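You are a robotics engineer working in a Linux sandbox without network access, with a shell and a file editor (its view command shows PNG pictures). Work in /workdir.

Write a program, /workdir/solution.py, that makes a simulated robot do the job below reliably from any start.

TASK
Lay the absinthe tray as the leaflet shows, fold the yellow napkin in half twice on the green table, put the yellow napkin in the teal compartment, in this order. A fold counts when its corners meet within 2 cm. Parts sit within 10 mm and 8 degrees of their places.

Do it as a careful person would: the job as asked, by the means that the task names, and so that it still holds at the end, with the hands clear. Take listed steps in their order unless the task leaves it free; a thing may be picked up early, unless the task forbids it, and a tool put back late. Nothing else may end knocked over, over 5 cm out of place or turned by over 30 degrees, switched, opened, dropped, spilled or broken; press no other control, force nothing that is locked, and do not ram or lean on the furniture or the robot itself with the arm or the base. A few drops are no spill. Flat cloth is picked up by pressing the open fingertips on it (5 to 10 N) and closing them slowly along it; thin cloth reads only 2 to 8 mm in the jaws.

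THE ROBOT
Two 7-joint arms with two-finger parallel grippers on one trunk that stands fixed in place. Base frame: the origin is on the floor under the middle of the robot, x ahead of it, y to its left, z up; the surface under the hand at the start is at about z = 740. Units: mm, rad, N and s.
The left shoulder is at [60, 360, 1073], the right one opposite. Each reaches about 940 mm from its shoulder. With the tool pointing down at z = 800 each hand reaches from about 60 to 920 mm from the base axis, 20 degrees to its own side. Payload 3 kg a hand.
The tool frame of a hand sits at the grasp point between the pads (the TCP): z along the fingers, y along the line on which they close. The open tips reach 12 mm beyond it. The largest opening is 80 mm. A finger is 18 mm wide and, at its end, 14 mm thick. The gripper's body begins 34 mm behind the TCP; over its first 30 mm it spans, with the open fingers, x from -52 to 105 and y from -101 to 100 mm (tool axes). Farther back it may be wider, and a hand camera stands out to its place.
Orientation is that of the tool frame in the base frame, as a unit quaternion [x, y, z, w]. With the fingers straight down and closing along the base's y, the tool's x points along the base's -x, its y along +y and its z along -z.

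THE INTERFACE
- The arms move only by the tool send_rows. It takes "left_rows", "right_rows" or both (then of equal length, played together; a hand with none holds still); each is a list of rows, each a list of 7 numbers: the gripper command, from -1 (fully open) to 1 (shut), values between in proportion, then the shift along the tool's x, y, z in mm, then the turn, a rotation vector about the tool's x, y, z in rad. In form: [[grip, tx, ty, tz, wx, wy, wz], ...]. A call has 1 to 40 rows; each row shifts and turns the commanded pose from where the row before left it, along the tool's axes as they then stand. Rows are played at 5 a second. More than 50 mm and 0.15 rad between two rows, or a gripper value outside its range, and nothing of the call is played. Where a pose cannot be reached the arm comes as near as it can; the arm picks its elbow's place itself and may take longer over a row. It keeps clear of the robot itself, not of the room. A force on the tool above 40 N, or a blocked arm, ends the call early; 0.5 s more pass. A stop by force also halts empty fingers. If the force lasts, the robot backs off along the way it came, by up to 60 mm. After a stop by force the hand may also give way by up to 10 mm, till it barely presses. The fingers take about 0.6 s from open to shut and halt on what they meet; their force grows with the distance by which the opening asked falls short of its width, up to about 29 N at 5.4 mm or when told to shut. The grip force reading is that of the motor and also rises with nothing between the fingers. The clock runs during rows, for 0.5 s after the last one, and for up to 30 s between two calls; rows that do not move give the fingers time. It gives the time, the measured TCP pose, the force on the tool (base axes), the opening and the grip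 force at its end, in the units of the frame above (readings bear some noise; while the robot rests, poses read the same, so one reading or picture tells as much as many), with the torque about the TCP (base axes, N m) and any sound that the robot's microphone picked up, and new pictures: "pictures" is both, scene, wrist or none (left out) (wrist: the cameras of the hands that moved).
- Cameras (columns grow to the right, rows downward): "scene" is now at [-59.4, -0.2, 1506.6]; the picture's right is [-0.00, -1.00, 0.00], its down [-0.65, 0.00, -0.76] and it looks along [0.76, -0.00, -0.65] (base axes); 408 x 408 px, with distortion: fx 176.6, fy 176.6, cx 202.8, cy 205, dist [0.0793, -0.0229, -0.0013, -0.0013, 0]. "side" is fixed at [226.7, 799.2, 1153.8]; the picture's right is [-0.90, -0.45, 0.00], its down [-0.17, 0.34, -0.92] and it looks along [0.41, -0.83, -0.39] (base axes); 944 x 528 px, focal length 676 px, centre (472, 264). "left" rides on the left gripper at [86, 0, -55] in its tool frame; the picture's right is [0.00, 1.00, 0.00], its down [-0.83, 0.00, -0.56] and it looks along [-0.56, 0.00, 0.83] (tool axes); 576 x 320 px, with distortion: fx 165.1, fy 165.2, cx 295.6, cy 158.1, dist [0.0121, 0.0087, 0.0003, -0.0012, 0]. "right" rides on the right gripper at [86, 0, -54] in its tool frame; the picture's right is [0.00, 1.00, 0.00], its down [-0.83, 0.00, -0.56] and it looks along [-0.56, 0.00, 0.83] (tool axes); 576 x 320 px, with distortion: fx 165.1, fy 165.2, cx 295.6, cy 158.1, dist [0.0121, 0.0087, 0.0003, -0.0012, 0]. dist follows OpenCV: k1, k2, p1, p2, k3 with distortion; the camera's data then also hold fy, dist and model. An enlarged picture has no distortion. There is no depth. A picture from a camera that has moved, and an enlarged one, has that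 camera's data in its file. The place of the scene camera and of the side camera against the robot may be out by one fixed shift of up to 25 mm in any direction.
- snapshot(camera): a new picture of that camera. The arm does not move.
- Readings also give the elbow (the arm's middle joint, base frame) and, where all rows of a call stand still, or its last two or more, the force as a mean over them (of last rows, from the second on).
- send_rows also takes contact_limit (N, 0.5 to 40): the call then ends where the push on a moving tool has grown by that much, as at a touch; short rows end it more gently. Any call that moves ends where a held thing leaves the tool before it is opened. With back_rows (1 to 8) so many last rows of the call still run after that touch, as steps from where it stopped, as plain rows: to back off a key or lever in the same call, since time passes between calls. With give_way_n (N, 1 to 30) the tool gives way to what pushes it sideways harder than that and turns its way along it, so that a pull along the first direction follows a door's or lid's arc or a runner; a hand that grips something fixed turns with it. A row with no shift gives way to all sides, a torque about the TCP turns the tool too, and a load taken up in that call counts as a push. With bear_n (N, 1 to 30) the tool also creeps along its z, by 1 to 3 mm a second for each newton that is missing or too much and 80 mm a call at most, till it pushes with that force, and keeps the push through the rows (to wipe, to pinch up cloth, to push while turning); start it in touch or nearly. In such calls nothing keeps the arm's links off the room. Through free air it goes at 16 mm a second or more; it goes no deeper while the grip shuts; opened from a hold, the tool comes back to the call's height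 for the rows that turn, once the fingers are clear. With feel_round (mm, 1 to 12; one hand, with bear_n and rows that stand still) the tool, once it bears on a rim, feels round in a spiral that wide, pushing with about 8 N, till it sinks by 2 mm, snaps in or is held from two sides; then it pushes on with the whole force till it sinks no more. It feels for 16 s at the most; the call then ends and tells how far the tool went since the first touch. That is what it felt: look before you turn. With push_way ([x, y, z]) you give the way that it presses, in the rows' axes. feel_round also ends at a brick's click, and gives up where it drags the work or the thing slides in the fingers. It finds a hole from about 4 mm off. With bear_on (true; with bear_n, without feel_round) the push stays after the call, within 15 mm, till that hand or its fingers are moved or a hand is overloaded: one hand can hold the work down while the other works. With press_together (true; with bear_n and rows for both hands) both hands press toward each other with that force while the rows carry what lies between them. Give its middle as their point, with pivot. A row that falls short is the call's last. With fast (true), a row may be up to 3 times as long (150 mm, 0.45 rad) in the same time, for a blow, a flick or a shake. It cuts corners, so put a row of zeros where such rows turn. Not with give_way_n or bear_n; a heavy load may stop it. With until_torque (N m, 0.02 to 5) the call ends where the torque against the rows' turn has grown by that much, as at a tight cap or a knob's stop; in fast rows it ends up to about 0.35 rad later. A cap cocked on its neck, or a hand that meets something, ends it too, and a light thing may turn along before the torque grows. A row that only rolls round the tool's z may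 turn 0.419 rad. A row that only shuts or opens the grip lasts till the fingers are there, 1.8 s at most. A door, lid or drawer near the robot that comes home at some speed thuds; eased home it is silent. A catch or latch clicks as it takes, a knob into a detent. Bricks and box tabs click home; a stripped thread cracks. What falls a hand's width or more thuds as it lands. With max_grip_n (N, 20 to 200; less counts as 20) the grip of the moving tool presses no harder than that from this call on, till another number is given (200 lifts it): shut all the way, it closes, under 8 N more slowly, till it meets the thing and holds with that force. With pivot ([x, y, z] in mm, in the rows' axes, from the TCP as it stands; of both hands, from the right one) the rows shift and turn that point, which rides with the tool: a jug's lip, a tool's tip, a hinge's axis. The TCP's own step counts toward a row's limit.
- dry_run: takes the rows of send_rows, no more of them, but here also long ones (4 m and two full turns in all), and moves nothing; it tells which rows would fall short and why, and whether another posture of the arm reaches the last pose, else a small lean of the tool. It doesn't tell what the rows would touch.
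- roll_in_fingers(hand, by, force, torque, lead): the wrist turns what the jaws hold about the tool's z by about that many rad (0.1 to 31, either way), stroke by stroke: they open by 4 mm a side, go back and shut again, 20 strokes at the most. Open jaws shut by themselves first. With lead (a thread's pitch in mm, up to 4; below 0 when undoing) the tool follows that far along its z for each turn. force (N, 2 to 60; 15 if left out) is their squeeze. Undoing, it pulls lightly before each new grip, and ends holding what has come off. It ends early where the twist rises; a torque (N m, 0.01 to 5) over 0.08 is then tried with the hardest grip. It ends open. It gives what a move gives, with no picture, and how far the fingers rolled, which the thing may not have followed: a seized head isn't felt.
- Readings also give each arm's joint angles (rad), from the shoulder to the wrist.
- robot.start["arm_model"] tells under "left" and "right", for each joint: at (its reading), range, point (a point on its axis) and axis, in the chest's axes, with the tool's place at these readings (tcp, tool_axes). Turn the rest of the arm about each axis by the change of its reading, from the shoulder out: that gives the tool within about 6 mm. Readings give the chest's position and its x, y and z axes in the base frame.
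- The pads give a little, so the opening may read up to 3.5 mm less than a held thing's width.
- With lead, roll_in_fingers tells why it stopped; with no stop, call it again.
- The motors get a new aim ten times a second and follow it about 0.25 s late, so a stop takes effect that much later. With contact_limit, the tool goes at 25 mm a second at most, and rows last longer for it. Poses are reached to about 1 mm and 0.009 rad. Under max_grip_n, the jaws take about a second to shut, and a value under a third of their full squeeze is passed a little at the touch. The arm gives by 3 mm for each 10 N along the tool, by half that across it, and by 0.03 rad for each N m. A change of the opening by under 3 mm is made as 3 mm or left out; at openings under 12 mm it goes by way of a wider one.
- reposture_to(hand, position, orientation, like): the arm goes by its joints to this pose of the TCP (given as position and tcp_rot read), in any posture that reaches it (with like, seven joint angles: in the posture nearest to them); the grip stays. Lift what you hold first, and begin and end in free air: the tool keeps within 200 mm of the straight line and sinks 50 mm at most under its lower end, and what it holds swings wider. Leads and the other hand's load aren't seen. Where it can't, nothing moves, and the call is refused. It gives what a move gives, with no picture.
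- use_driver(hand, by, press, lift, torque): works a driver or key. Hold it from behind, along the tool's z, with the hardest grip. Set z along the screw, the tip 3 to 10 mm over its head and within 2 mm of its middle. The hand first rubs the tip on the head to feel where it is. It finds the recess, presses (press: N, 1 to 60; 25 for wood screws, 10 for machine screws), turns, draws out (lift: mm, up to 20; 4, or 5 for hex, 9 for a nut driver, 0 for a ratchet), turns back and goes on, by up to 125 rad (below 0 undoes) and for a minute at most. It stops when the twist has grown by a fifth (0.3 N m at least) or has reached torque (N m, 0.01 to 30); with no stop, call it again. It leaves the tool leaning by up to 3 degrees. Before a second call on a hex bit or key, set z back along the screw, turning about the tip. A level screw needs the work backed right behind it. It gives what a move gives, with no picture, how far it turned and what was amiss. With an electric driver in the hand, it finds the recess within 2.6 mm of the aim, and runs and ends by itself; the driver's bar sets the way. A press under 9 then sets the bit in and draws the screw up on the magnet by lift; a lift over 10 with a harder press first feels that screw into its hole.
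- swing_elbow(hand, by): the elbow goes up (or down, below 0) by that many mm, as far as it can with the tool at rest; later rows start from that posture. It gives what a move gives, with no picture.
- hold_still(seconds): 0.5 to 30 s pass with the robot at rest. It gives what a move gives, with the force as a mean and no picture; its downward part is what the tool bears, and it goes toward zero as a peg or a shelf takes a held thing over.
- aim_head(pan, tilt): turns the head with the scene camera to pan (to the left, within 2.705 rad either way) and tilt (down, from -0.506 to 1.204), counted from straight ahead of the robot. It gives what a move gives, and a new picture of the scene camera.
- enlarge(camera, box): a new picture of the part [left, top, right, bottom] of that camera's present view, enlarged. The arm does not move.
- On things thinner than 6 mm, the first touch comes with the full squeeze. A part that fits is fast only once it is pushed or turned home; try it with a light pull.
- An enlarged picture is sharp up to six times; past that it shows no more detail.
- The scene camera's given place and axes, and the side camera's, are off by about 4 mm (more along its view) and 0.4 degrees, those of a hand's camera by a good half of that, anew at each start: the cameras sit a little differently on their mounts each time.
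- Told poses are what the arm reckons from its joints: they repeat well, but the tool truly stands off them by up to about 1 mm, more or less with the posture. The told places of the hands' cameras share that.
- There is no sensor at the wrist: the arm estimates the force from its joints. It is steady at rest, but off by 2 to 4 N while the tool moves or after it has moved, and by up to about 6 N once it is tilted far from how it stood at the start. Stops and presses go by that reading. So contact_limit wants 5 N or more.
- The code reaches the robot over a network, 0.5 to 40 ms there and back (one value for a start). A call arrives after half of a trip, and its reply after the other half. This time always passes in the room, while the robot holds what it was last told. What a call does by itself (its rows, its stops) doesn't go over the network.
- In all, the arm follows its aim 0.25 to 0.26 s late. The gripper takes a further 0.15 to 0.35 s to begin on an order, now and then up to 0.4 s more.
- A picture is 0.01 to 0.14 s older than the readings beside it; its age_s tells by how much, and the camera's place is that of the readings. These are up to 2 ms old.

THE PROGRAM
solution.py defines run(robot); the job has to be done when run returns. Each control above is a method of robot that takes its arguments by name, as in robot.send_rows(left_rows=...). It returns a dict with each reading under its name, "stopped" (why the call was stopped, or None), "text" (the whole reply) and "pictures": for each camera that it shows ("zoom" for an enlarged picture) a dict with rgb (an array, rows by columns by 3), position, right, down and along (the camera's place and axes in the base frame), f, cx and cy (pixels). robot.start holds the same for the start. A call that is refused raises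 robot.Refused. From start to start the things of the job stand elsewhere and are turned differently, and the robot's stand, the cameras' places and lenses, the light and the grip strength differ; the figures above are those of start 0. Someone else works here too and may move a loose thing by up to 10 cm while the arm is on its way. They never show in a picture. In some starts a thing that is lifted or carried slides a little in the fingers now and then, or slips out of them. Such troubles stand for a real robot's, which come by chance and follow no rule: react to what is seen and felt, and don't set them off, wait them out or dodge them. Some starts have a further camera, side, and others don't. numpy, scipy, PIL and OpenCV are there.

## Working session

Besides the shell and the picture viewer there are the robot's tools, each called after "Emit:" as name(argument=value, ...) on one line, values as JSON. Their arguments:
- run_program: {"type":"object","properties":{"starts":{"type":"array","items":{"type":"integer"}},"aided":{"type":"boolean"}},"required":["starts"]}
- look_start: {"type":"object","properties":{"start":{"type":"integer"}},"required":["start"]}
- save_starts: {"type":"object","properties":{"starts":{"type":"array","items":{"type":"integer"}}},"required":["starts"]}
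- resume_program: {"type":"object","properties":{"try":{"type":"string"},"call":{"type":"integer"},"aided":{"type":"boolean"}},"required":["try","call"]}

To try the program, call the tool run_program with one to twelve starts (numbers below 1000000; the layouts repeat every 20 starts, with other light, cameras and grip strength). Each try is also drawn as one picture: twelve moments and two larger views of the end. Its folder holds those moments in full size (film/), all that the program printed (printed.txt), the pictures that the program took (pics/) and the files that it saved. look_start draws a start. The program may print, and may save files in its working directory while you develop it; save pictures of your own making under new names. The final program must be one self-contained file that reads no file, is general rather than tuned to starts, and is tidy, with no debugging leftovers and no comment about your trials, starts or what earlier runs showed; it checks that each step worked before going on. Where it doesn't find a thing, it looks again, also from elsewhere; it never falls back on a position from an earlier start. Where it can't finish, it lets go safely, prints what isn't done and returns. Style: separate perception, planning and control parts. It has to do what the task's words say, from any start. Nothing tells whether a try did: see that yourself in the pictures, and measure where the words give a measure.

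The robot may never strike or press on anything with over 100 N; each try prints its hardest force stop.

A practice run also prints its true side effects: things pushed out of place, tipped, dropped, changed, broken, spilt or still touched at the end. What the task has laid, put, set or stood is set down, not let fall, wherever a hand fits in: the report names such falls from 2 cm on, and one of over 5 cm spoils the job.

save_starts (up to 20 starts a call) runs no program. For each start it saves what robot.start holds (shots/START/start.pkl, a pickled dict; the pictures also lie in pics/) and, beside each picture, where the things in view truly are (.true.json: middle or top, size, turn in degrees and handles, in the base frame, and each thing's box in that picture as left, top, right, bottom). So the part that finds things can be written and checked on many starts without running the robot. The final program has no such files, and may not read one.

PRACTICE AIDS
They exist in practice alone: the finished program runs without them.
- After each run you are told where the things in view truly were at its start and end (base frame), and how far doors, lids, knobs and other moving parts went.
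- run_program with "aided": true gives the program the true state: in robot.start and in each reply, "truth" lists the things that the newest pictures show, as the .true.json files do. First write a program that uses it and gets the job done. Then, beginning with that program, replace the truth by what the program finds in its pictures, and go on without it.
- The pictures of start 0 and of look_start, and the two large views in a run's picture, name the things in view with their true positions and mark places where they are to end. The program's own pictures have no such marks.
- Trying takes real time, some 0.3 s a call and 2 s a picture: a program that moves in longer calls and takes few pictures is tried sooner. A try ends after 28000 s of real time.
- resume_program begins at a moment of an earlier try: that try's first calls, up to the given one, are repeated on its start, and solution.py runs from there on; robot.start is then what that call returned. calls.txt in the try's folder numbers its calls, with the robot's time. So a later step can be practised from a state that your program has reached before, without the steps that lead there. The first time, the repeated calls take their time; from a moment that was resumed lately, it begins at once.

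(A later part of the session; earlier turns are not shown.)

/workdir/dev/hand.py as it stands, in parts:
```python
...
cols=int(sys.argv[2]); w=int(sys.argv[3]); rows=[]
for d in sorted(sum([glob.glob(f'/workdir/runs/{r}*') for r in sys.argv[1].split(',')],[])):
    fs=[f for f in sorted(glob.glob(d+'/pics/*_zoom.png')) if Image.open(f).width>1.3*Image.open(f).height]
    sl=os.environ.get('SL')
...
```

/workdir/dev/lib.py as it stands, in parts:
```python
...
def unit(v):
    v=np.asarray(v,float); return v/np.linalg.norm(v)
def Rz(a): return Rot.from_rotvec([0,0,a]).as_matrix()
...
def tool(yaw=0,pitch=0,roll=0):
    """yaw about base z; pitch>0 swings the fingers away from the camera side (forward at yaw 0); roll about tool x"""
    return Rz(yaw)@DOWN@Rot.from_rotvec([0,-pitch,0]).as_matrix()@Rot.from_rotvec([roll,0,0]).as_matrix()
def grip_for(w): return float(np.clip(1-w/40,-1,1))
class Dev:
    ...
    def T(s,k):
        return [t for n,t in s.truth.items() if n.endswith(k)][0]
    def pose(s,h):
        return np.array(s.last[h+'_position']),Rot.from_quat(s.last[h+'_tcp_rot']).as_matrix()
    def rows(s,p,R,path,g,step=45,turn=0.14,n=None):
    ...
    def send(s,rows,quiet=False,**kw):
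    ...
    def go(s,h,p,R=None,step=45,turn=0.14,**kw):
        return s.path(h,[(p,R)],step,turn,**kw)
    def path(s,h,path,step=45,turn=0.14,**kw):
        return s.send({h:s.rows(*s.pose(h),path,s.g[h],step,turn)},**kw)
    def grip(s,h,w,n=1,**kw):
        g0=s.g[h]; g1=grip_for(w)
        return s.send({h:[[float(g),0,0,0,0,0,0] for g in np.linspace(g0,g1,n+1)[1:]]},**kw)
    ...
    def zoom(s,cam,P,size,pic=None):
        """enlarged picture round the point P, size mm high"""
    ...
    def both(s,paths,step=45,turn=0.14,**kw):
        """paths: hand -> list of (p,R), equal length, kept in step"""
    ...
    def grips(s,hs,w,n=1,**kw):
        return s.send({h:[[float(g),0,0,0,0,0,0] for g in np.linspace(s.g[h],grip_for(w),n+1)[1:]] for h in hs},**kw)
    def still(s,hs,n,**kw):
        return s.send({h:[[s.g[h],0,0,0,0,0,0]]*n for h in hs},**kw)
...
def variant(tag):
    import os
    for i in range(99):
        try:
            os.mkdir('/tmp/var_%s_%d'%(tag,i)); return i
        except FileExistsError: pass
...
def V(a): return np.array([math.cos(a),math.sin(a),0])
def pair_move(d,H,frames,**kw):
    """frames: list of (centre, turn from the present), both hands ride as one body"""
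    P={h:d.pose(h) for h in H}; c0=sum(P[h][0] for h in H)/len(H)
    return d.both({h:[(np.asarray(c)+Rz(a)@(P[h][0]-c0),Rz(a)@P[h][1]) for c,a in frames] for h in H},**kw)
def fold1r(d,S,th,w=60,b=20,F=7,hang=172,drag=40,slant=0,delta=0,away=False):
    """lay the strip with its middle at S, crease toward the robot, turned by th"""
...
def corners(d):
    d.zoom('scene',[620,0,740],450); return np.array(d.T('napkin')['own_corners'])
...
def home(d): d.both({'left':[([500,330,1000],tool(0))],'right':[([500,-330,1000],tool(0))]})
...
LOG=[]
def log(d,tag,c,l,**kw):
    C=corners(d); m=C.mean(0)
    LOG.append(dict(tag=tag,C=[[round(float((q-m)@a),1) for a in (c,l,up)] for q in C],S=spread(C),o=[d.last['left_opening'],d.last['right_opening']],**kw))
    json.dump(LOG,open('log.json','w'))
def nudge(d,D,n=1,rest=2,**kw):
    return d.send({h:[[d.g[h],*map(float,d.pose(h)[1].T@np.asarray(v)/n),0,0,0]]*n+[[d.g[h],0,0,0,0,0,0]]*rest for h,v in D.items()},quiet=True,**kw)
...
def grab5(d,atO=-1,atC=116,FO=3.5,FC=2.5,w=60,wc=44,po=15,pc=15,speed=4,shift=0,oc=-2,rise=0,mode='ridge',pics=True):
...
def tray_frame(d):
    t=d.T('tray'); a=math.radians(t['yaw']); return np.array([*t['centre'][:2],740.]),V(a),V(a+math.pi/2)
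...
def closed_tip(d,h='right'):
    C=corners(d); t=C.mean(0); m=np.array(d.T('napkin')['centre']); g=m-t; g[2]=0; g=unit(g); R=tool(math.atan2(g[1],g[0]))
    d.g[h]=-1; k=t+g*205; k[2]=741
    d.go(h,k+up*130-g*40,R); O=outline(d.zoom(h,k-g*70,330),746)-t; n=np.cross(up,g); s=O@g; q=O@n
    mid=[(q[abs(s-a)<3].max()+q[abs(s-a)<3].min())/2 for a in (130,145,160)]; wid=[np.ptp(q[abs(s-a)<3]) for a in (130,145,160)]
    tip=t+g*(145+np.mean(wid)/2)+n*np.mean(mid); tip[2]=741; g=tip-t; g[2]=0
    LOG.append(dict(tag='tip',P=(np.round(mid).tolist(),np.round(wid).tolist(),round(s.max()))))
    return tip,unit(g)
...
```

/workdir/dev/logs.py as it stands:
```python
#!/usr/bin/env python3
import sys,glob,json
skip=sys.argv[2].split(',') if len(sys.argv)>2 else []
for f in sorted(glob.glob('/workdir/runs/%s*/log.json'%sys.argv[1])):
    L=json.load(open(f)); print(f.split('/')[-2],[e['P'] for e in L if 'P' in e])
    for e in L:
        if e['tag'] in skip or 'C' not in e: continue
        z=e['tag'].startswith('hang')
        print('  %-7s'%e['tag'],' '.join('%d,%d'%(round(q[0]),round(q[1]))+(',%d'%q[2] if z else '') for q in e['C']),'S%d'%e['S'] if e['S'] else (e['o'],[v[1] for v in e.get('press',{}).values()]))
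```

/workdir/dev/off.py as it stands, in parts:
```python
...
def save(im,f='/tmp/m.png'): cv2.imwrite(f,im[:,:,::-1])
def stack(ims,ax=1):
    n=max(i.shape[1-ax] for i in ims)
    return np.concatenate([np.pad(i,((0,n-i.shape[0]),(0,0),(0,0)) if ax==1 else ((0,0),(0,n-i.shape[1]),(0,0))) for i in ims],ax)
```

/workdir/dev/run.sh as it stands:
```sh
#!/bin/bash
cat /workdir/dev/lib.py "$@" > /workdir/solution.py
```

```bash
cd /workdir; cat >> dev/lib.py <<'E'
def lay8(d,ho,hc,c,l,K,head,y0=45):
    """as lay7, but keeps hold"""
    H=('left','right'); m=sum(d.pose(h)[0] for h in H)/2; m[2]=755.5
    pair_move(d,H,[(m-c*20+up*175,0)],step=15); d.still(H,2); nudge(d,{ho:-l*12,hc:l*12},12,rest=0,contact_limit=5)
    c2=V(head+math.pi/4); l2=V(head-math.pi/4); turn=head+math.pi/4-math.atan2(c[1],c[0])
    e=np.r_[K[:2],755.5]-l2*80; m2=e-c2*95+l2*y0*.5
    pt=lambda x,y,z: m2+c2*x+l2*y+up*z
    a=pt(-115,y0*.5,185); b=m-c*20+up*185
    pair_move(d,H,[(b+(a-b)*t,turn*t) for t in (.25,.5,.75,1)],step=20,turn=0.07); d.still(H,3)
    pair_move(d,H,[(pt(*q),0) for q in ((-115,y0*.5,140),(-105,y0*.5,130),(-10,0,55),(50,-y0*.3,8),(95,-y0*.5,8))],step=15,quiet=True)
    log(d,'lay',c2,l2); return c2,l2
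def let_go(d,c,l):
    H=('left','right'); m=sum(d.pose(h)[0] for h in H)/2
    d.grips(H,30,2); pair_move(d,H,[(m+up*60,0)],quiet=True); home(d); log(d,'free',c,l); LOG[-1]['P']=np.round(np.array(d.T('napkin')['own_corners'])).astype(int)[:,[0,2]].tolist()
def overhang(d,c,l,front,over):
    H=('left','right'); X=corners(d).mean(0); m=sum(d.pose(h)[0] for h in H)/2
    pair_move(d,H,[(m-l*(X[0]-front+over)/l[0],0)],step=12,quiet=True)
def edge_tool(tau,side,az=0):
    """fingers forward and down by tau from the vertical; side +1: camera on the robot's left"""
    return Rz(az)@Rot.from_rotvec([0,-tau,0]).as_matrix()@tool(-side*math.pi/2)
def edge_clamp(d,front,tau,h='right',side=1,w=56,out=8,pics=True):
    C=corners(d); X=C.mean(0); R=edge_tool(tau,side); f=R[:,2]; n=np.array([math.cos(tau),0,math.sin(tau)])
    tcp=lambda tip,w: tip-f*12+n*w/2
    low=np.array([front-4,X[1],min(C[:,2].min()-22,712)]); d.g[h]=grip_for(w)
    p0=tcp(low,w)
    d.path(h,[(p0+[-40,0,160],edge_tool(tau/2,side)),(p0+[-55,0,30],R),(p0+[-45,0,5],R),(p0,R)],step=25)
    look=lambda: d.zoom(h,[front-15,X[1],738],120) if pics else 0
    look()
    end=np.array([front-out,X[1],742.]); N=10; rows=[]; p=p0
    for k in range(1,N+1):
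        wk=w+(14-w)*k/N; q=tcp(low+(end-low)*k/N,wk); rows.append([grip_for(wk),*map(float,R.T@(q-p)),0,0,0]); p=q
    d.send({h:rows},quiet=True); look()
    sh=R.T@(-n*5/3)
    d.send({h:[[grip_for(x),*map(float,sh),0,0,0] for x in (9,4,0)]+[[1,0,0,0,0,0,0]]*3},quiet=True); d.g[h]=1; d.still((h,),2); look()
    log(d,'clamp',V(math.pi/4),V(-math.pi/4),P=d.last[h+'_opening'])
def peel(d,tau,side,h='right'):
    p=d.pose(h)[0]
    d.path(h,[(p+[3,0,30],None),(p+[40,0,110],edge_tool(tau*.55,side)),(p+[110,0,200],edge_tool(tau*.15,side)),(p+[150,0,250],edge_tool(0,side))],step=15,quiet=True); d.still((h,),3)
    log(d,'hangX',V(math.pi/4),V(-math.pi/4),P=d.last[h+'_opening']); d.zoom('scene',d.pose(h)[0]-up*100,320)
def air_lay(d,centre,u,h='right',L=200,floor=746,drag=15):
    """u: the way the held corner goes"""
    p,R=d.pose(h); y=R[:,1]; a=(math.atan2(u[1],u[0])-math.atan2(y[1],y[0])+math.pi/2)%math.pi-math.pi/2; R=Rz(a)@R
    e=np.r_[centre[:2],floor+14]+u*88
    d.path(h,[(e-u*(L-10+drag)+up*(L+40),R)],step=25,turn=0.08,quiet=True); d.still((h,),4); d.zoom('scene',d.pose(h)[0]-up*100,320)
    d.path(h,[(e-u*(L-10+drag)+up*(L+5),None),(e-u*L*.8+up*L*.82,None),(e-u*L*.3+up*L*.35,None),(e+up*8,None)],step=15,quiet=True); log(d,'down',V(math.pi/4),V(-math.pi/4))
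    d.grip(h,40,3); d.go(h,e+u*8+up*70); home(d); log(d,'in',V(math.pi/4),V(-math.pi/4)); d.zoom('scene',np.r_[centre[:2],746],260)
E
cat > dev/e35.py <<'E'
def run(robot):
    d=Dev(robot); d.zoom('scene',[650,-150,740],700); H=('left','right')
    v=variant('e35'); P=dict(rise=25,wc=46,FC=3,atC=128,atO=3,FO=7,oc=-1)
    front=d.T('table')['top'][0]-350
    fold1r(d,[front+165,0],math.radians(-45),away=True); home(d)
    log(d,'f1',V(math.pi/4),V(-math.pi/4),P=v)
    c,l=lay8(d,*grab5(d,pics=False,**P),np.array([front+265,-110,0]),0)
    overhang(d,c,l,front,[28,38][v%2]); let_go(d,c,l); d.zoom('scene',[front+80,-30,740],260)
    tau=math.radians([50,65][v//2%2]); side=1
    edge_clamp(d,front,tau,side=side); peel(d,tau,side)
    o,ex,ey=tray_frame(d); air_lay(d,o-ey*70,unit(-ex-ey))
E
dev/run.sh dev/e35.py
```

```text
(no output)
```

Emit:
run_program(starts=[4,24,44,64], aided=true)

```text
start 4: the program ran to its end; ended at 118 s after 66 calls; force stops 0; side effects: none; picture: runs/052_start4/film.png
truly, at the start (base frame, mm): walnut serving tray middle [656.0, -367.0, 751.0], turned -104.0 degrees; corked water carafe middle [804.0, 340.0, 794.0], turned -155.0 degrees; green-rimmed saucer middle [481.0, 226.0, 749.0], turned 16.0 degrees; absinthe glass middle [694.0, 286.0, 803.0], turned -21.0 degrees; slotted spoon middle [551.0, 387.0, 760.0], turned 178.0 degrees; sugar cube middle [593.0, 309.0, 748.0], turned 170.0 degrees; yellow napkin middle [616.0, 4.0, 740.0], its own corners [[453.0, 154.0, 741.0], [466.0, -148.0, 741.0], [770.0, -140.0, 741.0], [756.0, 162.0, 741.0]], 100% lying open; green table top [770.0, 0.0, 740.0], turned -90.0 degrees; teal compartment top [592.0, -351.0, 746.0], turned -104.0 degrees; spoon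 rest middle [570.0, 386.0, 749.0], turned -92.0 degrees; leaflet middle [883.0, 65.0, 873.0], turned -88.0 degrees
truly, at the end (base frame, mm): walnut serving tray middle [656.0, -367.0, 751.0], turned -104.0 degrees; corked water carafe middle [804.0, 340.0, 794.0], turned -155.0 degrees; green-rimmed saucer middle [481.0, 226.0, 749.0], turned 16.0 degrees; absinthe glass middle [694.0, 286.0, 803.0], turned -21.0 degrees; slotted spoon middle [551.0, 387.0, 760.0], turned 178.0 degrees; sugar cube middle [593.0, 309.0, 748.0], turned 170.0 degrees; yellow napkin middle [491.0, 9.0, 744.0], its own corners [[393.0, 8.0, 739.0], [389.0, -5.0, 747.0], [393.0, -5.0, 740.0], [395.0, -3.0, 739.0]], 28% lying open; green table top [770.0, 0.0, 740.0], turned -90.0 degrees; teal compartment top [592.0, -351.0, 746.0], turned -104.0 degrees; spoon rest middle [570.0, 386.0, 749.0], turned -92.0 degrees
SHORT right [ 50.   0. -75.] ["right hand out of reach, approached as far as the arm can: row 20 (row 20: the arm would meet the robot's body; short by 22.0 mm and 0.087 rad)"]
SHORT right [-71. 122. -72.] ['right hand out of reach, approached as far as the arm can: row 1 (row 1: joint 2, 7 at its end (1 is at the shoulder); short by 33.0 mm and 0.017 rad)']

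start 24: the program ran to its end; ended at 127 s after 66 calls; force stops 1, the hardest at 40 N; side effects: none; picture: runs/052_start24/film.png
truly, at the start (base frame, mm): walnut serving tray middle [656.0, -367.0, 751.0], turned -104.0 degrees; corked water carafe middle [804.0, 340.0, 794.0], turned -155.0 degrees; green-rimmed saucer middle [481.0, 226.0, 749.0], turned 16.0 degrees; absinthe glass middle [694.0, 286.0, 803.0], turned -21.0 degrees; slotted spoon middle [551.0, 387.0, 760.0], turned 178.0 degrees; sugar cube middle [593.0, 308.0, 748.0], turned 170.0 degrees; yellow napkin middle [616.0, 4.0, 740.0], its own corners [[453.0, 154.0, 741.0], [466.0, -148.0, 741.0], [770.0, -141.0, 741.0], [756.0, 162.0, 741.0]], 100% lying open; green table top [770.0, 0.0, 740.0], turned -90.0 degrees; teal compartment top [591.0, -351.0, 746.0], turned -104.0 degrees; spoon rest middle [570.0, 386.0, 749.0], turned -92.0 degrees; leaflet middle [883.0, 65.0, 873.0], turned -88.0 degrees
truly, at the end (base frame, mm): walnut serving tray middle [656.0, -367.0, 751.0], turned -104.0 degrees; corked water carafe middle [804.0, 340.0, 794.0], turned -155.0 degrees; green-rimmed saucer middle [481.0, 226.0, 749.0], turned 16.0 degrees; absinthe glass middle [694.0, 286.0, 803.0], turned -21.0 degrees; slotted spoon middle [551.0, 387.0, 760.0], turned 178.0 degrees; sugar cube middle [593.0, 308.0, 748.0], turned 170.0 degrees; yellow napkin middle [571.0, -317.0, 749.0], its own corners [[531.0, -235.0, 760.0], [526.0, -242.0, 757.0], [525.0, -244.0, 755.0], [525.0, -239.0, 752.0]], 27% lying open; green table top [770.0, 0.0, 740.0], turned -90.0 degrees; teal compartment top [591.0, -351.0, 746.0], turned -104.0 degrees; spoon rest middle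 [570.0, 386.0, 749.0], turned -92.0 degrees
STOP stopped in row 25 (right hand): the force on the tool passed its limit at 40 N (the readin

start 44: the program ran to its end; ended at 128 s after 66 calls; force stops 0; side effects: none; picture: runs/052_start44/film.png
truly, at the start (base frame, mm): walnut serving tray middle [656.0, -367.0, 751.0], turned -104.0 degrees; corked water carafe middle [804.0, 340.0, 794.0], turned -155.0 degrees; green-rimmed saucer middle [481.0, 226.0, 749.0], turned 16.0 degrees; absinthe glass middle [694.0, 286.0, 803.0], turned -21.0 degrees; slotted spoon middle [551.0, 387.0, 760.0], turned 178.0 degrees; sugar cube middle [593.0, 308.0, 748.0], turned 170.0 degrees; yellow napkin middle [616.0, 4.0, 740.0], its own corners [[453.0, 154.0, 741.0], [466.0, -148.0, 741.0], [770.0, -141.0, 741.0], [756.0, 162.0, 741.0]], 100% lying open; green table top [770.0, 0.0, 740.0], turned -90.0 degrees; teal compartment top [591.0, -351.0, 746.0], turned -104.0 degrees; spoon rest middle [570.0, 386.0, 749.0], turned -92.0 degrees
truly, at the end (base frame, mm): walnut serving tray middle [656.0, -367.0, 751.0], turned -104.0 degrees; corked water carafe middle [804.0, 340.0, 794.0], turned -155.0 degrees; green-rimmed saucer middle [481.0, 226.0, 749.0], turned 16.0 degrees; absinthe glass middle [694.0, 286.0, 803.0], turned -21.0 degrees; slotted spoon middle [551.0, 387.0, 760.0], turned 178.0 degrees; sugar cube middle [593.0, 308.0, 748.0], turned 170.0 degrees; yellow napkin middle [477.0, 29.0, 746.0], its own corners [[379.0, 36.0, 738.0], [377.0, 17.0, 738.0], [383.0, 12.0, 739.0], [405.0, 17.0, 741.0]], 27% lying open; green table top [770.0, 0.0, 740.0], turned -90.0 degrees; teal compartment top [591.0, -351.0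, 746.0], turned -104.0 degrees; spoon rest middle [570.0, 386.0, 749.0], turned -92.0 degrees
SHORT right [ 49.  -0. -96.] ["right hand out of reach, approached as far as the arm can: row 20 (row 20: the arm would meet the robot's body; short by 22.0 mm and 0.087 rad)"]
SHORT right [-58. 100. -49.] ['right hand out of reach, approached as far as the arm can: row 1 (row 1: joint 2, 7 at its end (1 is at the shoulder); short by 35.0 mm and 0.017 rad)']

start 64: the program ran to its end; ended at 131 s after 66 calls; force stops 1, the hardest at 40 N; side effects: none; picture: runs/052_start64/film.png
truly, at the start (base frame, mm): walnut serving tray middle [656.0, -367.0, 751.0], turned -104.0 degrees; corked water carafe middle [804.0, 340.0, 794.0], turned -155.0 degrees; green-rimmed saucer middle [481.0, 226.0, 749.0], turned 16.0 degrees; absinthe glass middle [694.0, 286.0, 803.0], turned -21.0 degrees; slotted spoon middle [551.0, 387.0, 760.0], turned 178.0 degrees; sugar cube middle [593.0, 308.0, 748.0], turned 170.0 degrees; yellow napkin middle [616.0, 4.0, 740.0], its own corners [[453.0, 154.0, 741.0], [466.0, -148.0, 741.0], [770.0, -141.0, 741.0], [756.0, 162.0, 741.0]], 100% lying open; green table top [770.0, 0.0, 740.0], turned -90.0 degrees; teal compartment top [591.0, -351.0, 746.0], turned -104.0 degrees; spoon rest middle [570.0, 386.0, 749.0], turned -92.0 degrees; leaflet middle [883.0, 65.0, 873.0], turned -88.0 degrees
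truly, at the end (base frame, mm): walnut serving tray middle [656.0, -367.0, 751.0], turned -104.0 degrees; corked water carafe middle [804.0, 340.0, 794.0], turned -155.0 degrees; green-rimmed saucer middle [481.0, 226.0, 749.0], turned 16.0 degrees; absinthe glass middle [694.0, 286.0, 803.0], turned -21.0 degrees; slotted spoon middle [551.0, 387.0, 760.0], turned 178.0 degrees; sugar cube middle [593.0, 308.0, 748.0], turned 170.0 degrees; yellow napkin middle [579.0, -319.0, 750.0], its own corners [[530.0, -235.0, 755.0], [521.0, -249.0, 749.0], [523.0, -252.0, 749.0], [528.0, -249.0, 747.0]], 28% lying open; green table top [770.0, 0.0, 740.0], turned -90.0 degrees; teal compartment top [591.0, -351.0, 746.0], turned -104.0 degrees; spoon rest middle [570.0, 386.0, 749.0], turned -92.0 degrees
STOP stopped in row 25 (right hand): the force on the tool passed its limit at 40 N (the readin
```

```bash
cd /workdir; python3 dev/logs.py 052 shut | cut -c1-170; cat > dev/strip.py <<'E'
#!/usr/bin/env python3
"""strip.py run idx,idx height [width] : one row of zoom pictures per start"""
import sys; sys.path.insert(0,'/workdir/dev')
from off import *
rows=[]; H=int(sys.argv[3]); W=int(sys.argv[4]) if len(sys.argv)>4 else 9999
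for r in sys.argv[1].split(','):
  for d in sorted(glob.glob(f'/workdir/runs/{r}*')):
    fs=sorted(glob.glob(d+'/pics/*_zoom.png'))
    ims=[cv2.imread(fs[int(i)])[:,:,::-1] for i in sys.argv[2].split(',') if -len(fs)<=int(i)<len(fs)]
    if not ims: continue
    ims=[cv2.resize(i,(int(i.shape[1]*H/i.shape[0]),H),interpolation=cv2.INTER_AREA) for i in ims]
    ims=[i[:,max(0,i.shape[1]//2-W//2):i.shape[1]//2+W//2] for i in ims]
    row=stack(ims).copy(); cv2.putText(row,d.split('start')[-1],(3,14),0,.5,(255,255,255)); rows.append(row)
import os
k=int(os.environ.get('PER',1)); rows=[stack(rows[i:i+k]) for i in range(0,len(rows),k)]
im=stack(rows,0); save(im); print(im.shape)
E
chmod +x dev/strip.py; dev/strip.py 052 -12,-10,-9,-8,-5,-4,-1 250 290
```

```text
052_start24 [1, [[384, 736], [380, 740], [385, 741], [386, 736]], 7.0, 3.1]
  f1      154,-6 -149,0 -152,5 147,1 S306
  lay     7,-8 -4,-1 -1,5 -1,4 S15
  free    7,-6 -5,-1 -2,4 0,4 S14
  clamp   7,-6 -6,-2 -1,6 0,3 S14
  hangX   6,-7,0 -1,3,4 -3,3,-2 -2,1,-2 S14
  down    9,1 -4,0 -3,-1 -2,-1 S13
  in      6,0 -2,1 -4,2 0,-2 S11
052_start4 [2, [[393, 739], [389, 747], [393, 740], [395, 739]], 0.0, 0.0]
  f1      154,-8 -150,2 -153,4 149,2 S306
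  lay     7,-7 -4,0 -3,3 0,3 S14
  free    7,-6 -5,0 -2,3 0,3 S15
  clamp   7,-6 -5,0 -2,3 0,3 S15
  hangX   7,-6,-2 -5,0,5 -2,3,-1 0,3,-2 S15
  down    7,-6 -5,0 -2,3 0,3 S15
  in      7,-6 -5,0 -2,3 0,3 S15
052_start44 [3, [[379, 738], [377, 738], [383, 739], [405, 741]], 0.0, 0.0]
  f1      154,-7 -148,0 -152,5 146,1 S306
  lay     7,-16 -9,-4 -8,4 10,16 S32
  free    6,-16 -9,-4 -8,4 11,16 S32
  clamp   6,-16 -9,-4 -8,4 11,16 S32
  hangX   6,-16,-1 -9,-4,-1 -8,4,0 11,16,2 S32
  down    6,-16 -9,-4 -8,4 11,16 S32
  in      6,-16 -9,-4 -8,4 11,16 S32
052_start64 [0, [[394, 739], [384, 736], [394, 739], [395, 739]], 3.8, 3.0]
  f1      154,-6 -149,0 -152,5 147,2 S306
  lay     4,-1 -6,-4 0,4 3,2 S11
  free    4,-1 -6,-4 0,3 3,2 S11
  clamp   5,0 -7,-6 -1,4 3,2 S14
  hangX   3,-3,-3 0,1,9 -2,2,-2 0,0,-4 S13
  down    4,0 -3,0 -1,0 1,0 S14
  in      11,-5 -5,-1 -6,2 0,4 S19
(1000, 1870, 3)
```

View /tmp/m.png

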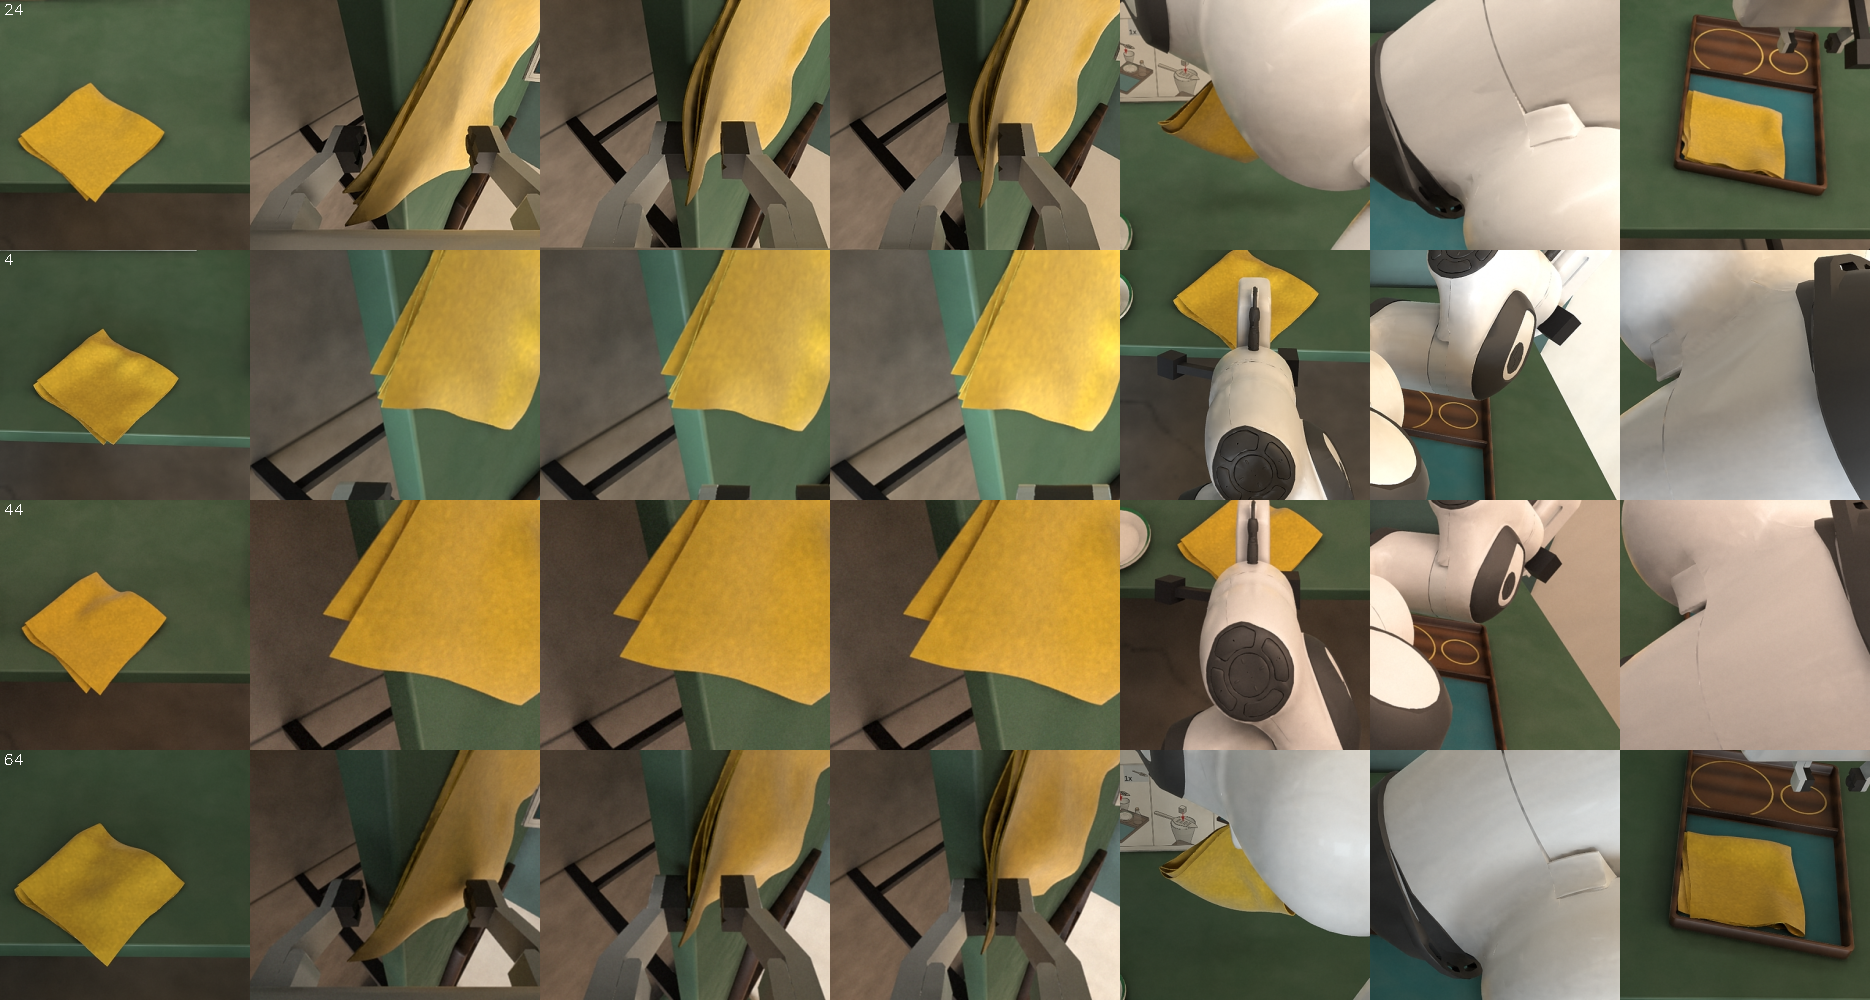

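```bash
cd /workdir; grep -n -i "stop\|force" runs/052_start24/calls.txt | head; sed -n 48,56p runs/052_start24/calls.txt | cut -c1-220
cat > dev/e36.py <<'E'
def run(robot):
    d=Dev(robot); out=open('log.txt','w'); first=True
    for h,sg in (('right',1),('left',-1)):
        o='left' if h=='right' else 'right'
        d.both({o:[([400,500*sg,1050],tool(sg*.5))],h:[([480,-100*sg,950],tool(0))]})
        if h=='left': break
        for side in (1,-1):
            d.go(h,[450,-100,950],edge_tool(0,side)); p,R=d.pose(h)
            for F in (270,320,370):
                for y in (-120,0,100):
                    s=''
                    for az in (0,30):
                        s+=' az%d:'%az
                        for tau in (25,35,45,55):
                            Q=edge_tool(math.radians(tau),side,math.radians(az)); q=np.array([F-22,y,748.]); rows=[]; a,A=p,R
                            for b in (q+up*90,q):
                                rows.append([-1,*map(float,A.T@(b-a)),*map(float,Rot.from_matrix(A.T@Q).as_rotvec())]); a,A=b,Q
                            r=robot.dry_run(right_rows=rows); t=r['text']
                            if first: print(r); first=False
                            s+=' '+('ok' if 'short' not in t or 'no row' in t.lower() else 'body' if 'body' in t else 'joint' if 'joint' in t else 'x')
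                            out.write('#%s\n'%t[:300].replace('\n',' '))
                    out.write('side %d F %d y %d %s\n'%(side,F,y,s)); out.flush()
            d.go(h,[480,-100,950],tool(0))
E
dev/run.sh dev/e36.py
```

```text
48 98.5 s enlarge
49 100.2 s send_rows
50 101.2 s send_rows
51 101.2 s enlarge
52 101.2 s enlarge
53 106.2 s send_rows
54 107.3 s send_rows
55 107.3 s enlarge
56 107.4 s enlarge
```

Emit:
run_program(starts=[10], aided=true)

```text
start 10: the program ran to its end; ended at 23 s after 150 calls; force stops 0; side effects: none; picture: runs/053_start10/film.png
truly, at the start (base frame, mm): walnut serving tray middle [535.0, -536.0, 751.0], turned -81.0 degrees; corked water carafe middle [564.0, 114.0, 794.0], turned 178.0 degrees; green-rimmed saucer middle [383.0, 170.0, 749.0], turned -88.0 degrees; absinthe glass middle [759.0, 249.0, 803.0], turned 40.0 degrees; slotted spoon middle [479.0, 314.0, 760.0], turned -152.0 degrees; sugar cube middle [498.0, 101.0, 748.0], turned -33.0 degrees; yellow napkin middle [476.0, -106.0, 740.0], its own corners [[315.0, 47.0, 741.0], [324.0, -256.0, 741.0], [627.0, -253.0, 741.0], [619.0, 50.0, 741.0]], 100% lying open; green table top [620.0, -100.0, 740.0], turned -90.0 degrees; teal compartment top [470.0, -546.0, 746.0], turned -81.0 degrees; leaflet middle [771.0, -124.0, 873.0], turned -88.0 degrees
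truly, at the end (base frame, mm): walnut serving tray middle [535.0, -536.0, 751.0], turned -81.0 degrees; corked water carafe middle [564.0, 114.0, 794.0], turned 178.0 degrees; green-rimmed saucer middle [383.0, 170.0, 749.0], turned -88.0 degrees; absinthe glass middle [759.0, 249.0, 803.0], turned 40.0 degrees; slotted spoon middle [479.0, 314.0, 760.0], turned -152.0 degrees; sugar cube middle [498.0, 101.0, 748.0], turned -33.0 degrees; yellow napkin middle [476.0, -106.0, 740.0], its own corners [[315.0, 47.0, 741.0], [324.0, -256.0, 741.0], [627.0, -253.0, 741.0], [619.0, 50.0, 741.0]], 100% lying open; green table top [620.0, -100.0, 740.0], turned -90.0 degrees; teal compartment top [470.0, -546.0, 746.0], turned -81.0 degrees; spoon rest middle [496.0, 323.0, 749.0], turned -62.0 degrees; leaflet middle [771.0, -124.0, 873.0], turned -88.0 degrees
{'stopped': None, 'text': "right hand would fall short: row 2 (row 2: the arm would meet the robot's body; short by 4.0 mm and 0.0 rad; no clear posture reaches the last pose from here; it does with the tool turned by [0.0, 0.262, 0.0] rad about the base axes)", 'right hand would fall short': "row 2 (row 2: the arm would meet the robot's body; short by 4.0 mm and 0.0 rad; no clear posture reaches the last pose from here; it does with the tool turned by [0.0, 0.262, 0.0] rad about the base axes)", 'truth': [{'name': 'walnut serving tray', 'centre': [535.0, -536.0, 751.0], 'size': [215.0, 345.0, 22.0], 'yaw': -81.0, 'tilt': 0, 'foot_top_z': [740.0, 762.0]}, {'name': 'corked water carafe', 'centre': [564.0, 114.0, 794.0], 'size': [54.0, 54.0, 108.0], 'yaw': 178.0, 'tilt': 0, 'foot_top_z': [740.0, 848.0]}, {'name': 'green-rimmed saucer', 'centre': [383.0, 170.0, 749.0], 'size': [110.0, 107.0, 18.0], 'yaw': -88.0, 'tilt':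 0, 'foot_top_z': [740.0, 757.0]}, {'name': 'absinthe glass', 'centre': [759.0, 249.0, 803.0], 'size': [74.0, 74.0, 127.0], 'yaw': 40.0, 'tilt': 0, 'foot_top_z': [740.0, 867.0]}, {'name': 'slotted spoon', 'centre': [479.0, 314.0, 760.0], 'size': [152.0, 39.0, 4.0], 'yaw': -152.0, 'tilt': 0, 'foot_top_z': [758.0, 762.0]}, {'name': 'sugar cube', 'centre': [498.0, 101.0, 748.0], 'size': [16.0, 16.0, 16.0], 'yaw': -33.0, 'tilt': 0, 'foot_top_z': [740.0, 756.0]}, {'name': 'yellow napkin', 'centre': [476.0, -106.0, 740.0], 'corners': [[627.0, -253.0, 741.0], [619.0, 50.0, 741.0], [315.0, 47.0, 741.0], [324.0, -256.0, 741.0]], 'top_z': 742.0, 'own_corners': [[315.0, 47.0, 741.0], [324.0, -256.0, 741.0], [627.0, -253.0, 741.0], [619.0, 50.0, 741.0]], 'lies_open': 1.0}, {'name': 'green table', 'top': [620.0, -100.0, 740.0], 'size': [1280.0, 700.0], 'yaw': -90.0}, {'name': 'teal compartment', 'top': [470.0, -546.0, 746.0], 'size': [200.0, 198.0], 'yaw': -81.0}, {'name': 'leaflet', 'centre': [771.0, -124.0, 873.0], 'size': [420.0, 193.0, 265.0], 'yaw': -88.0, 'tilt': 0, 'foot_top_z': [740.0, 1005.0]}, {'name': 'spoon rest', 'centre': [496.0, 323.0, 749.0], 'size': [50.0, 240.0, 18.0], 'yaw': -62.0, 'tilt': 0, 'foot_top_z': [740.0, 758.0]}], 'pictures': {}}
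```

```bash
cd /workdir; grep -v '^#' runs/053*/log.txt; grep '^#' runs/053*/log.txt | sed 's/[0-9.]\+ mm//; s/[0-9.]\+ rad//' | sort | uniq -c | sort -rn | head -8
```

```text
side 1 F 270 y -120  az0: body body body body az30: body body body body
side 1 F 270 y 0  az0: body joint joint joint az30: body body body joint
side 1 F 270 y 100  az0: body body body body az30: body body body joint
side 1 F 320 y -120  az0: ok ok ok body az30: ok ok body body
side 1 F 320 y 0  az0: ok ok body body az30: ok ok ok body
side 1 F 320 y 100  az0: body body body body az30: ok ok joint joint
side 1 F 370 y -120  az0: ok ok ok body az30: ok ok joint joint
side 1 F 370 y 0  az0: ok ok ok body az30: ok ok body body
side 1 F 370 y 100  az0: ok body body body az30: ok ok ok joint
side -1 F 270 y -120  az0: body body body body az30: body body body body
side -1 F 270 y 0  az0: body body body body az30: body joint body joint
side -1 F 270 y 100  az0: body body body body az30: body body body body
side -1 F 320 y -120  az0: ok ok body body az30: ok ok body body
side -1 F 320 y 0  az0: ok ok body body az30: ok ok ok joint
side -1 F 320 y 100  az0: ok ok body body az30: ok ok ok body
side -1 F 370 y -120  az0: ok ok ok ok az30: ok ok joint joint
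side -1 F 370 y 0  az0: ok ok ok ok az30: ok ok ok joint
side -1 F 370 y 100  az0: ok ok ok ok az30: ok ok ok ok
     61 #every row is in reach
     11 #right hand would fall short: row 1, 2 (row 1: the arm would meet the robot's body; short by  and ; another posture of the arm reaches the last pose)
      9 #right hand would fall short: row 2 (row 2: the arm would meet the robot's body; short by  and ; no clear posture reaches the last pose from here; it does with the tool turned by [0.0, 0.262, 0.0] rad about the base axes)
      5 #right hand would fall short: row 2 (row 2: the arm would meet the robot's body; short by  and ; no clear posture reaches the last pose from here; it does with the tool turned by [-0.122, 0.227, 0.0] rad about the base axes)
      5 #right hand would fall short: row 1, 2 (row 1: the arm would meet the robot's body; short by  and ; no clear posture reaches the last pose from here; it does with the tool turned by [0.0, 0.262, 0.0] rad about the base axes)
      4 #right hand would fall short: row 2 (row 2: the arm would meet the robot's body; short by  and ; no clear posture reaches the last pose from here; it does with the tool turned by [0.0, 0.524, 0.0] rad about the base axes)
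      4 #right hand would fall short: row 2 (row 2: the arm would meet the robot's body; short by  and ; no clear posture reaches the last pose from here; it does with the tool turned by [-0.262, 0.454, 0.0] rad about the base axes)
      4 #right hand would fall short: row 2 (row 2: the arm would meet the robot's body; short by  and ; no clear posture reaches the last pose from here)
```

```bash
cd /workdir; cat >> dev/lib.py <<'E'
def push_out(d,front,over,h='right',w=56):
    tip,g=closed_tip(d,h); X=corners(d).mean(0); need=(X[0]-front+over)/g[0]; R=tool(math.atan2(g[1],g[0])); d.g[h]=grip_for(w)
    z=up*(754-741); a=tip+g*8+z; b=tip-g*(w/2-9+need)+z
    d.path(h,[(a+up*50,R),(a+up*8,R)],step=25); d.go(h,a,step=4); d.zoom(h,tip,130); d.go(h,b,step=8); d.zoom(h,tip-g*need,130); d.path(h,[(b+g*8,None),(b+g*8+up*120,None)],step=30)
    log(d,'push',V(math.pi/4),V(-math.pi/4),P=np.round(corners(d).mean(0)-[front,X[1],740]).tolist())
def edge_clamp2(d,front,tau,h='right',side=-1,out=6,pics=True):
    C=corners(d); X=C.mean(0); R=edge_tool(tau,side); f=R[:,2]; n=np.array([math.cos(tau),0,math.sin(tau)])
    w=80 if tau<.6 else 64; deep=min(28,w*math.sin(tau)-9); e=front-C[:,0].min()
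    tcp=lambda tip,w: tip-f*12+n*w/2
    s0=max(8,e+2-deep*math.tan(tau)); at=lambda s,z: np.array([front-s,X[1],z]); d.g[h]=grip_for(w)
    p0=tcp(at(s0,740-deep),w); back=max(0,e+10-s0)
    d.path(h,[(p0+[-back+30,0,160],edge_tool(tau/2,side)),(p0+[-back,0,50],R),(p0+[-back,0,0],R)],step=25); d.go(h,p0,step=8)
    look=lambda: d.zoom(h,[front-15,X[1],738],120) if pics else 0
    look(); rows=[]; p=p0; s1=max(out,s0-8)
    keys=np.array([[s0,740-deep,w],[s1,740-deep*.35,w],[out+2,741,w-10],[out,746,16],[out,746,0]])
    for a,b,N in zip(keys,keys[1:],(4,5,8,4)):
        for k in range(1,N+1):
            s,z,wk=a+(b-a)*k/N; q=tcp(at(s,z),max(wk,4)); rows.append([grip_for(wk),*map(float,R.T@(q-p)),0,0,0]); p=q
    d.send({h:rows[:9]},quiet=True); look(); d.send({h:rows[9:]+[[1,0,0,0,0,0,0]]*3},quiet=True); d.g[h]=1; d.still((h,),2); look()
    log(d,'clamp',V(math.pi/4),V(-math.pi/4),P=d.last[h+'_opening'])
def air_lay2(d,centre,u,h='right',L=200,floor=746,drag=15,end=66):
    p,R=d.pose(h); y=R[:,1]; a=(math.atan2(u[1],u[0])-math.atan2(y[1],y[0])+math.pi/2)%math.pi-math.pi/2; R=Rz(a)@R
    e=np.r_[centre[:2],floor+14]+u*end
    d.path(h,[(e-u*(L-30+drag)+up*(L+30),R)],step=25,turn=0.08,quiet=True); d.still((h,),4); d.zoom('scene',d.pose(h)[0]-up*100,320)
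    d.path(h,[(e-u*(L-30+drag)+up*(L-10),None),(e-u*L*.7+up*L*.75,None),(e-u*L*.25+up*L*.3,None),(e+up*8,None)],step=15,quiet=True); log(d,'down',V(math.pi/4),V(-math.pi/4))
    d.grip(h,36,3); d.path(h,[(e+u*12+up*20,None),(e+u*25+up*70,None)],step=10); home(d); log(d,'in',V(math.pi/4),V(-math.pi/4),P=np.round((np.array(d.T('napkin')['centre'])-centre)@np.array([u,np.cross(up,u)]).T).tolist()); d.zoom('scene',np.r_[centre[:2],746],260)
E
cat > dev/e37.py <<'E'
def run(robot):
    d=Dev(robot); d.zoom('scene',[650,-150,740],700); H=('left','right')
    v=variant('e37'); P=dict(rise=25,wc=46,FC=3,atC=128,atO=3,FO=7,oc=-1)
    front=d.T('table')['top'][0]-350
    fold1r(d,[front+165,0],math.radians(-45),away=True); home(d)
    log(d,'f1',V(math.pi/4),V(-math.pi/4),P=v)
    c,l=lay8(d,*grab5(d,pics=False,**P),np.array([front+265,-90,0]),0,y0=55)
    overhang(d,c,l,front,-14); let_go(d,c,l); LOG[-1].pop('P'); d.zoom('scene',[front+100,-30,740],260)
    push_out(d,front,34)
    tau=math.radians([21,32,45][v%3]); side=-1
    edge_clamp2(d,front,tau,side=side); peel(d,tau,side)
    o,ex,ey=tray_frame(d); air_lay2(d,o-ey*66,unit(-ex-ey))
E
dev/run.sh dev/e37.py
```

```text
(no output)
```

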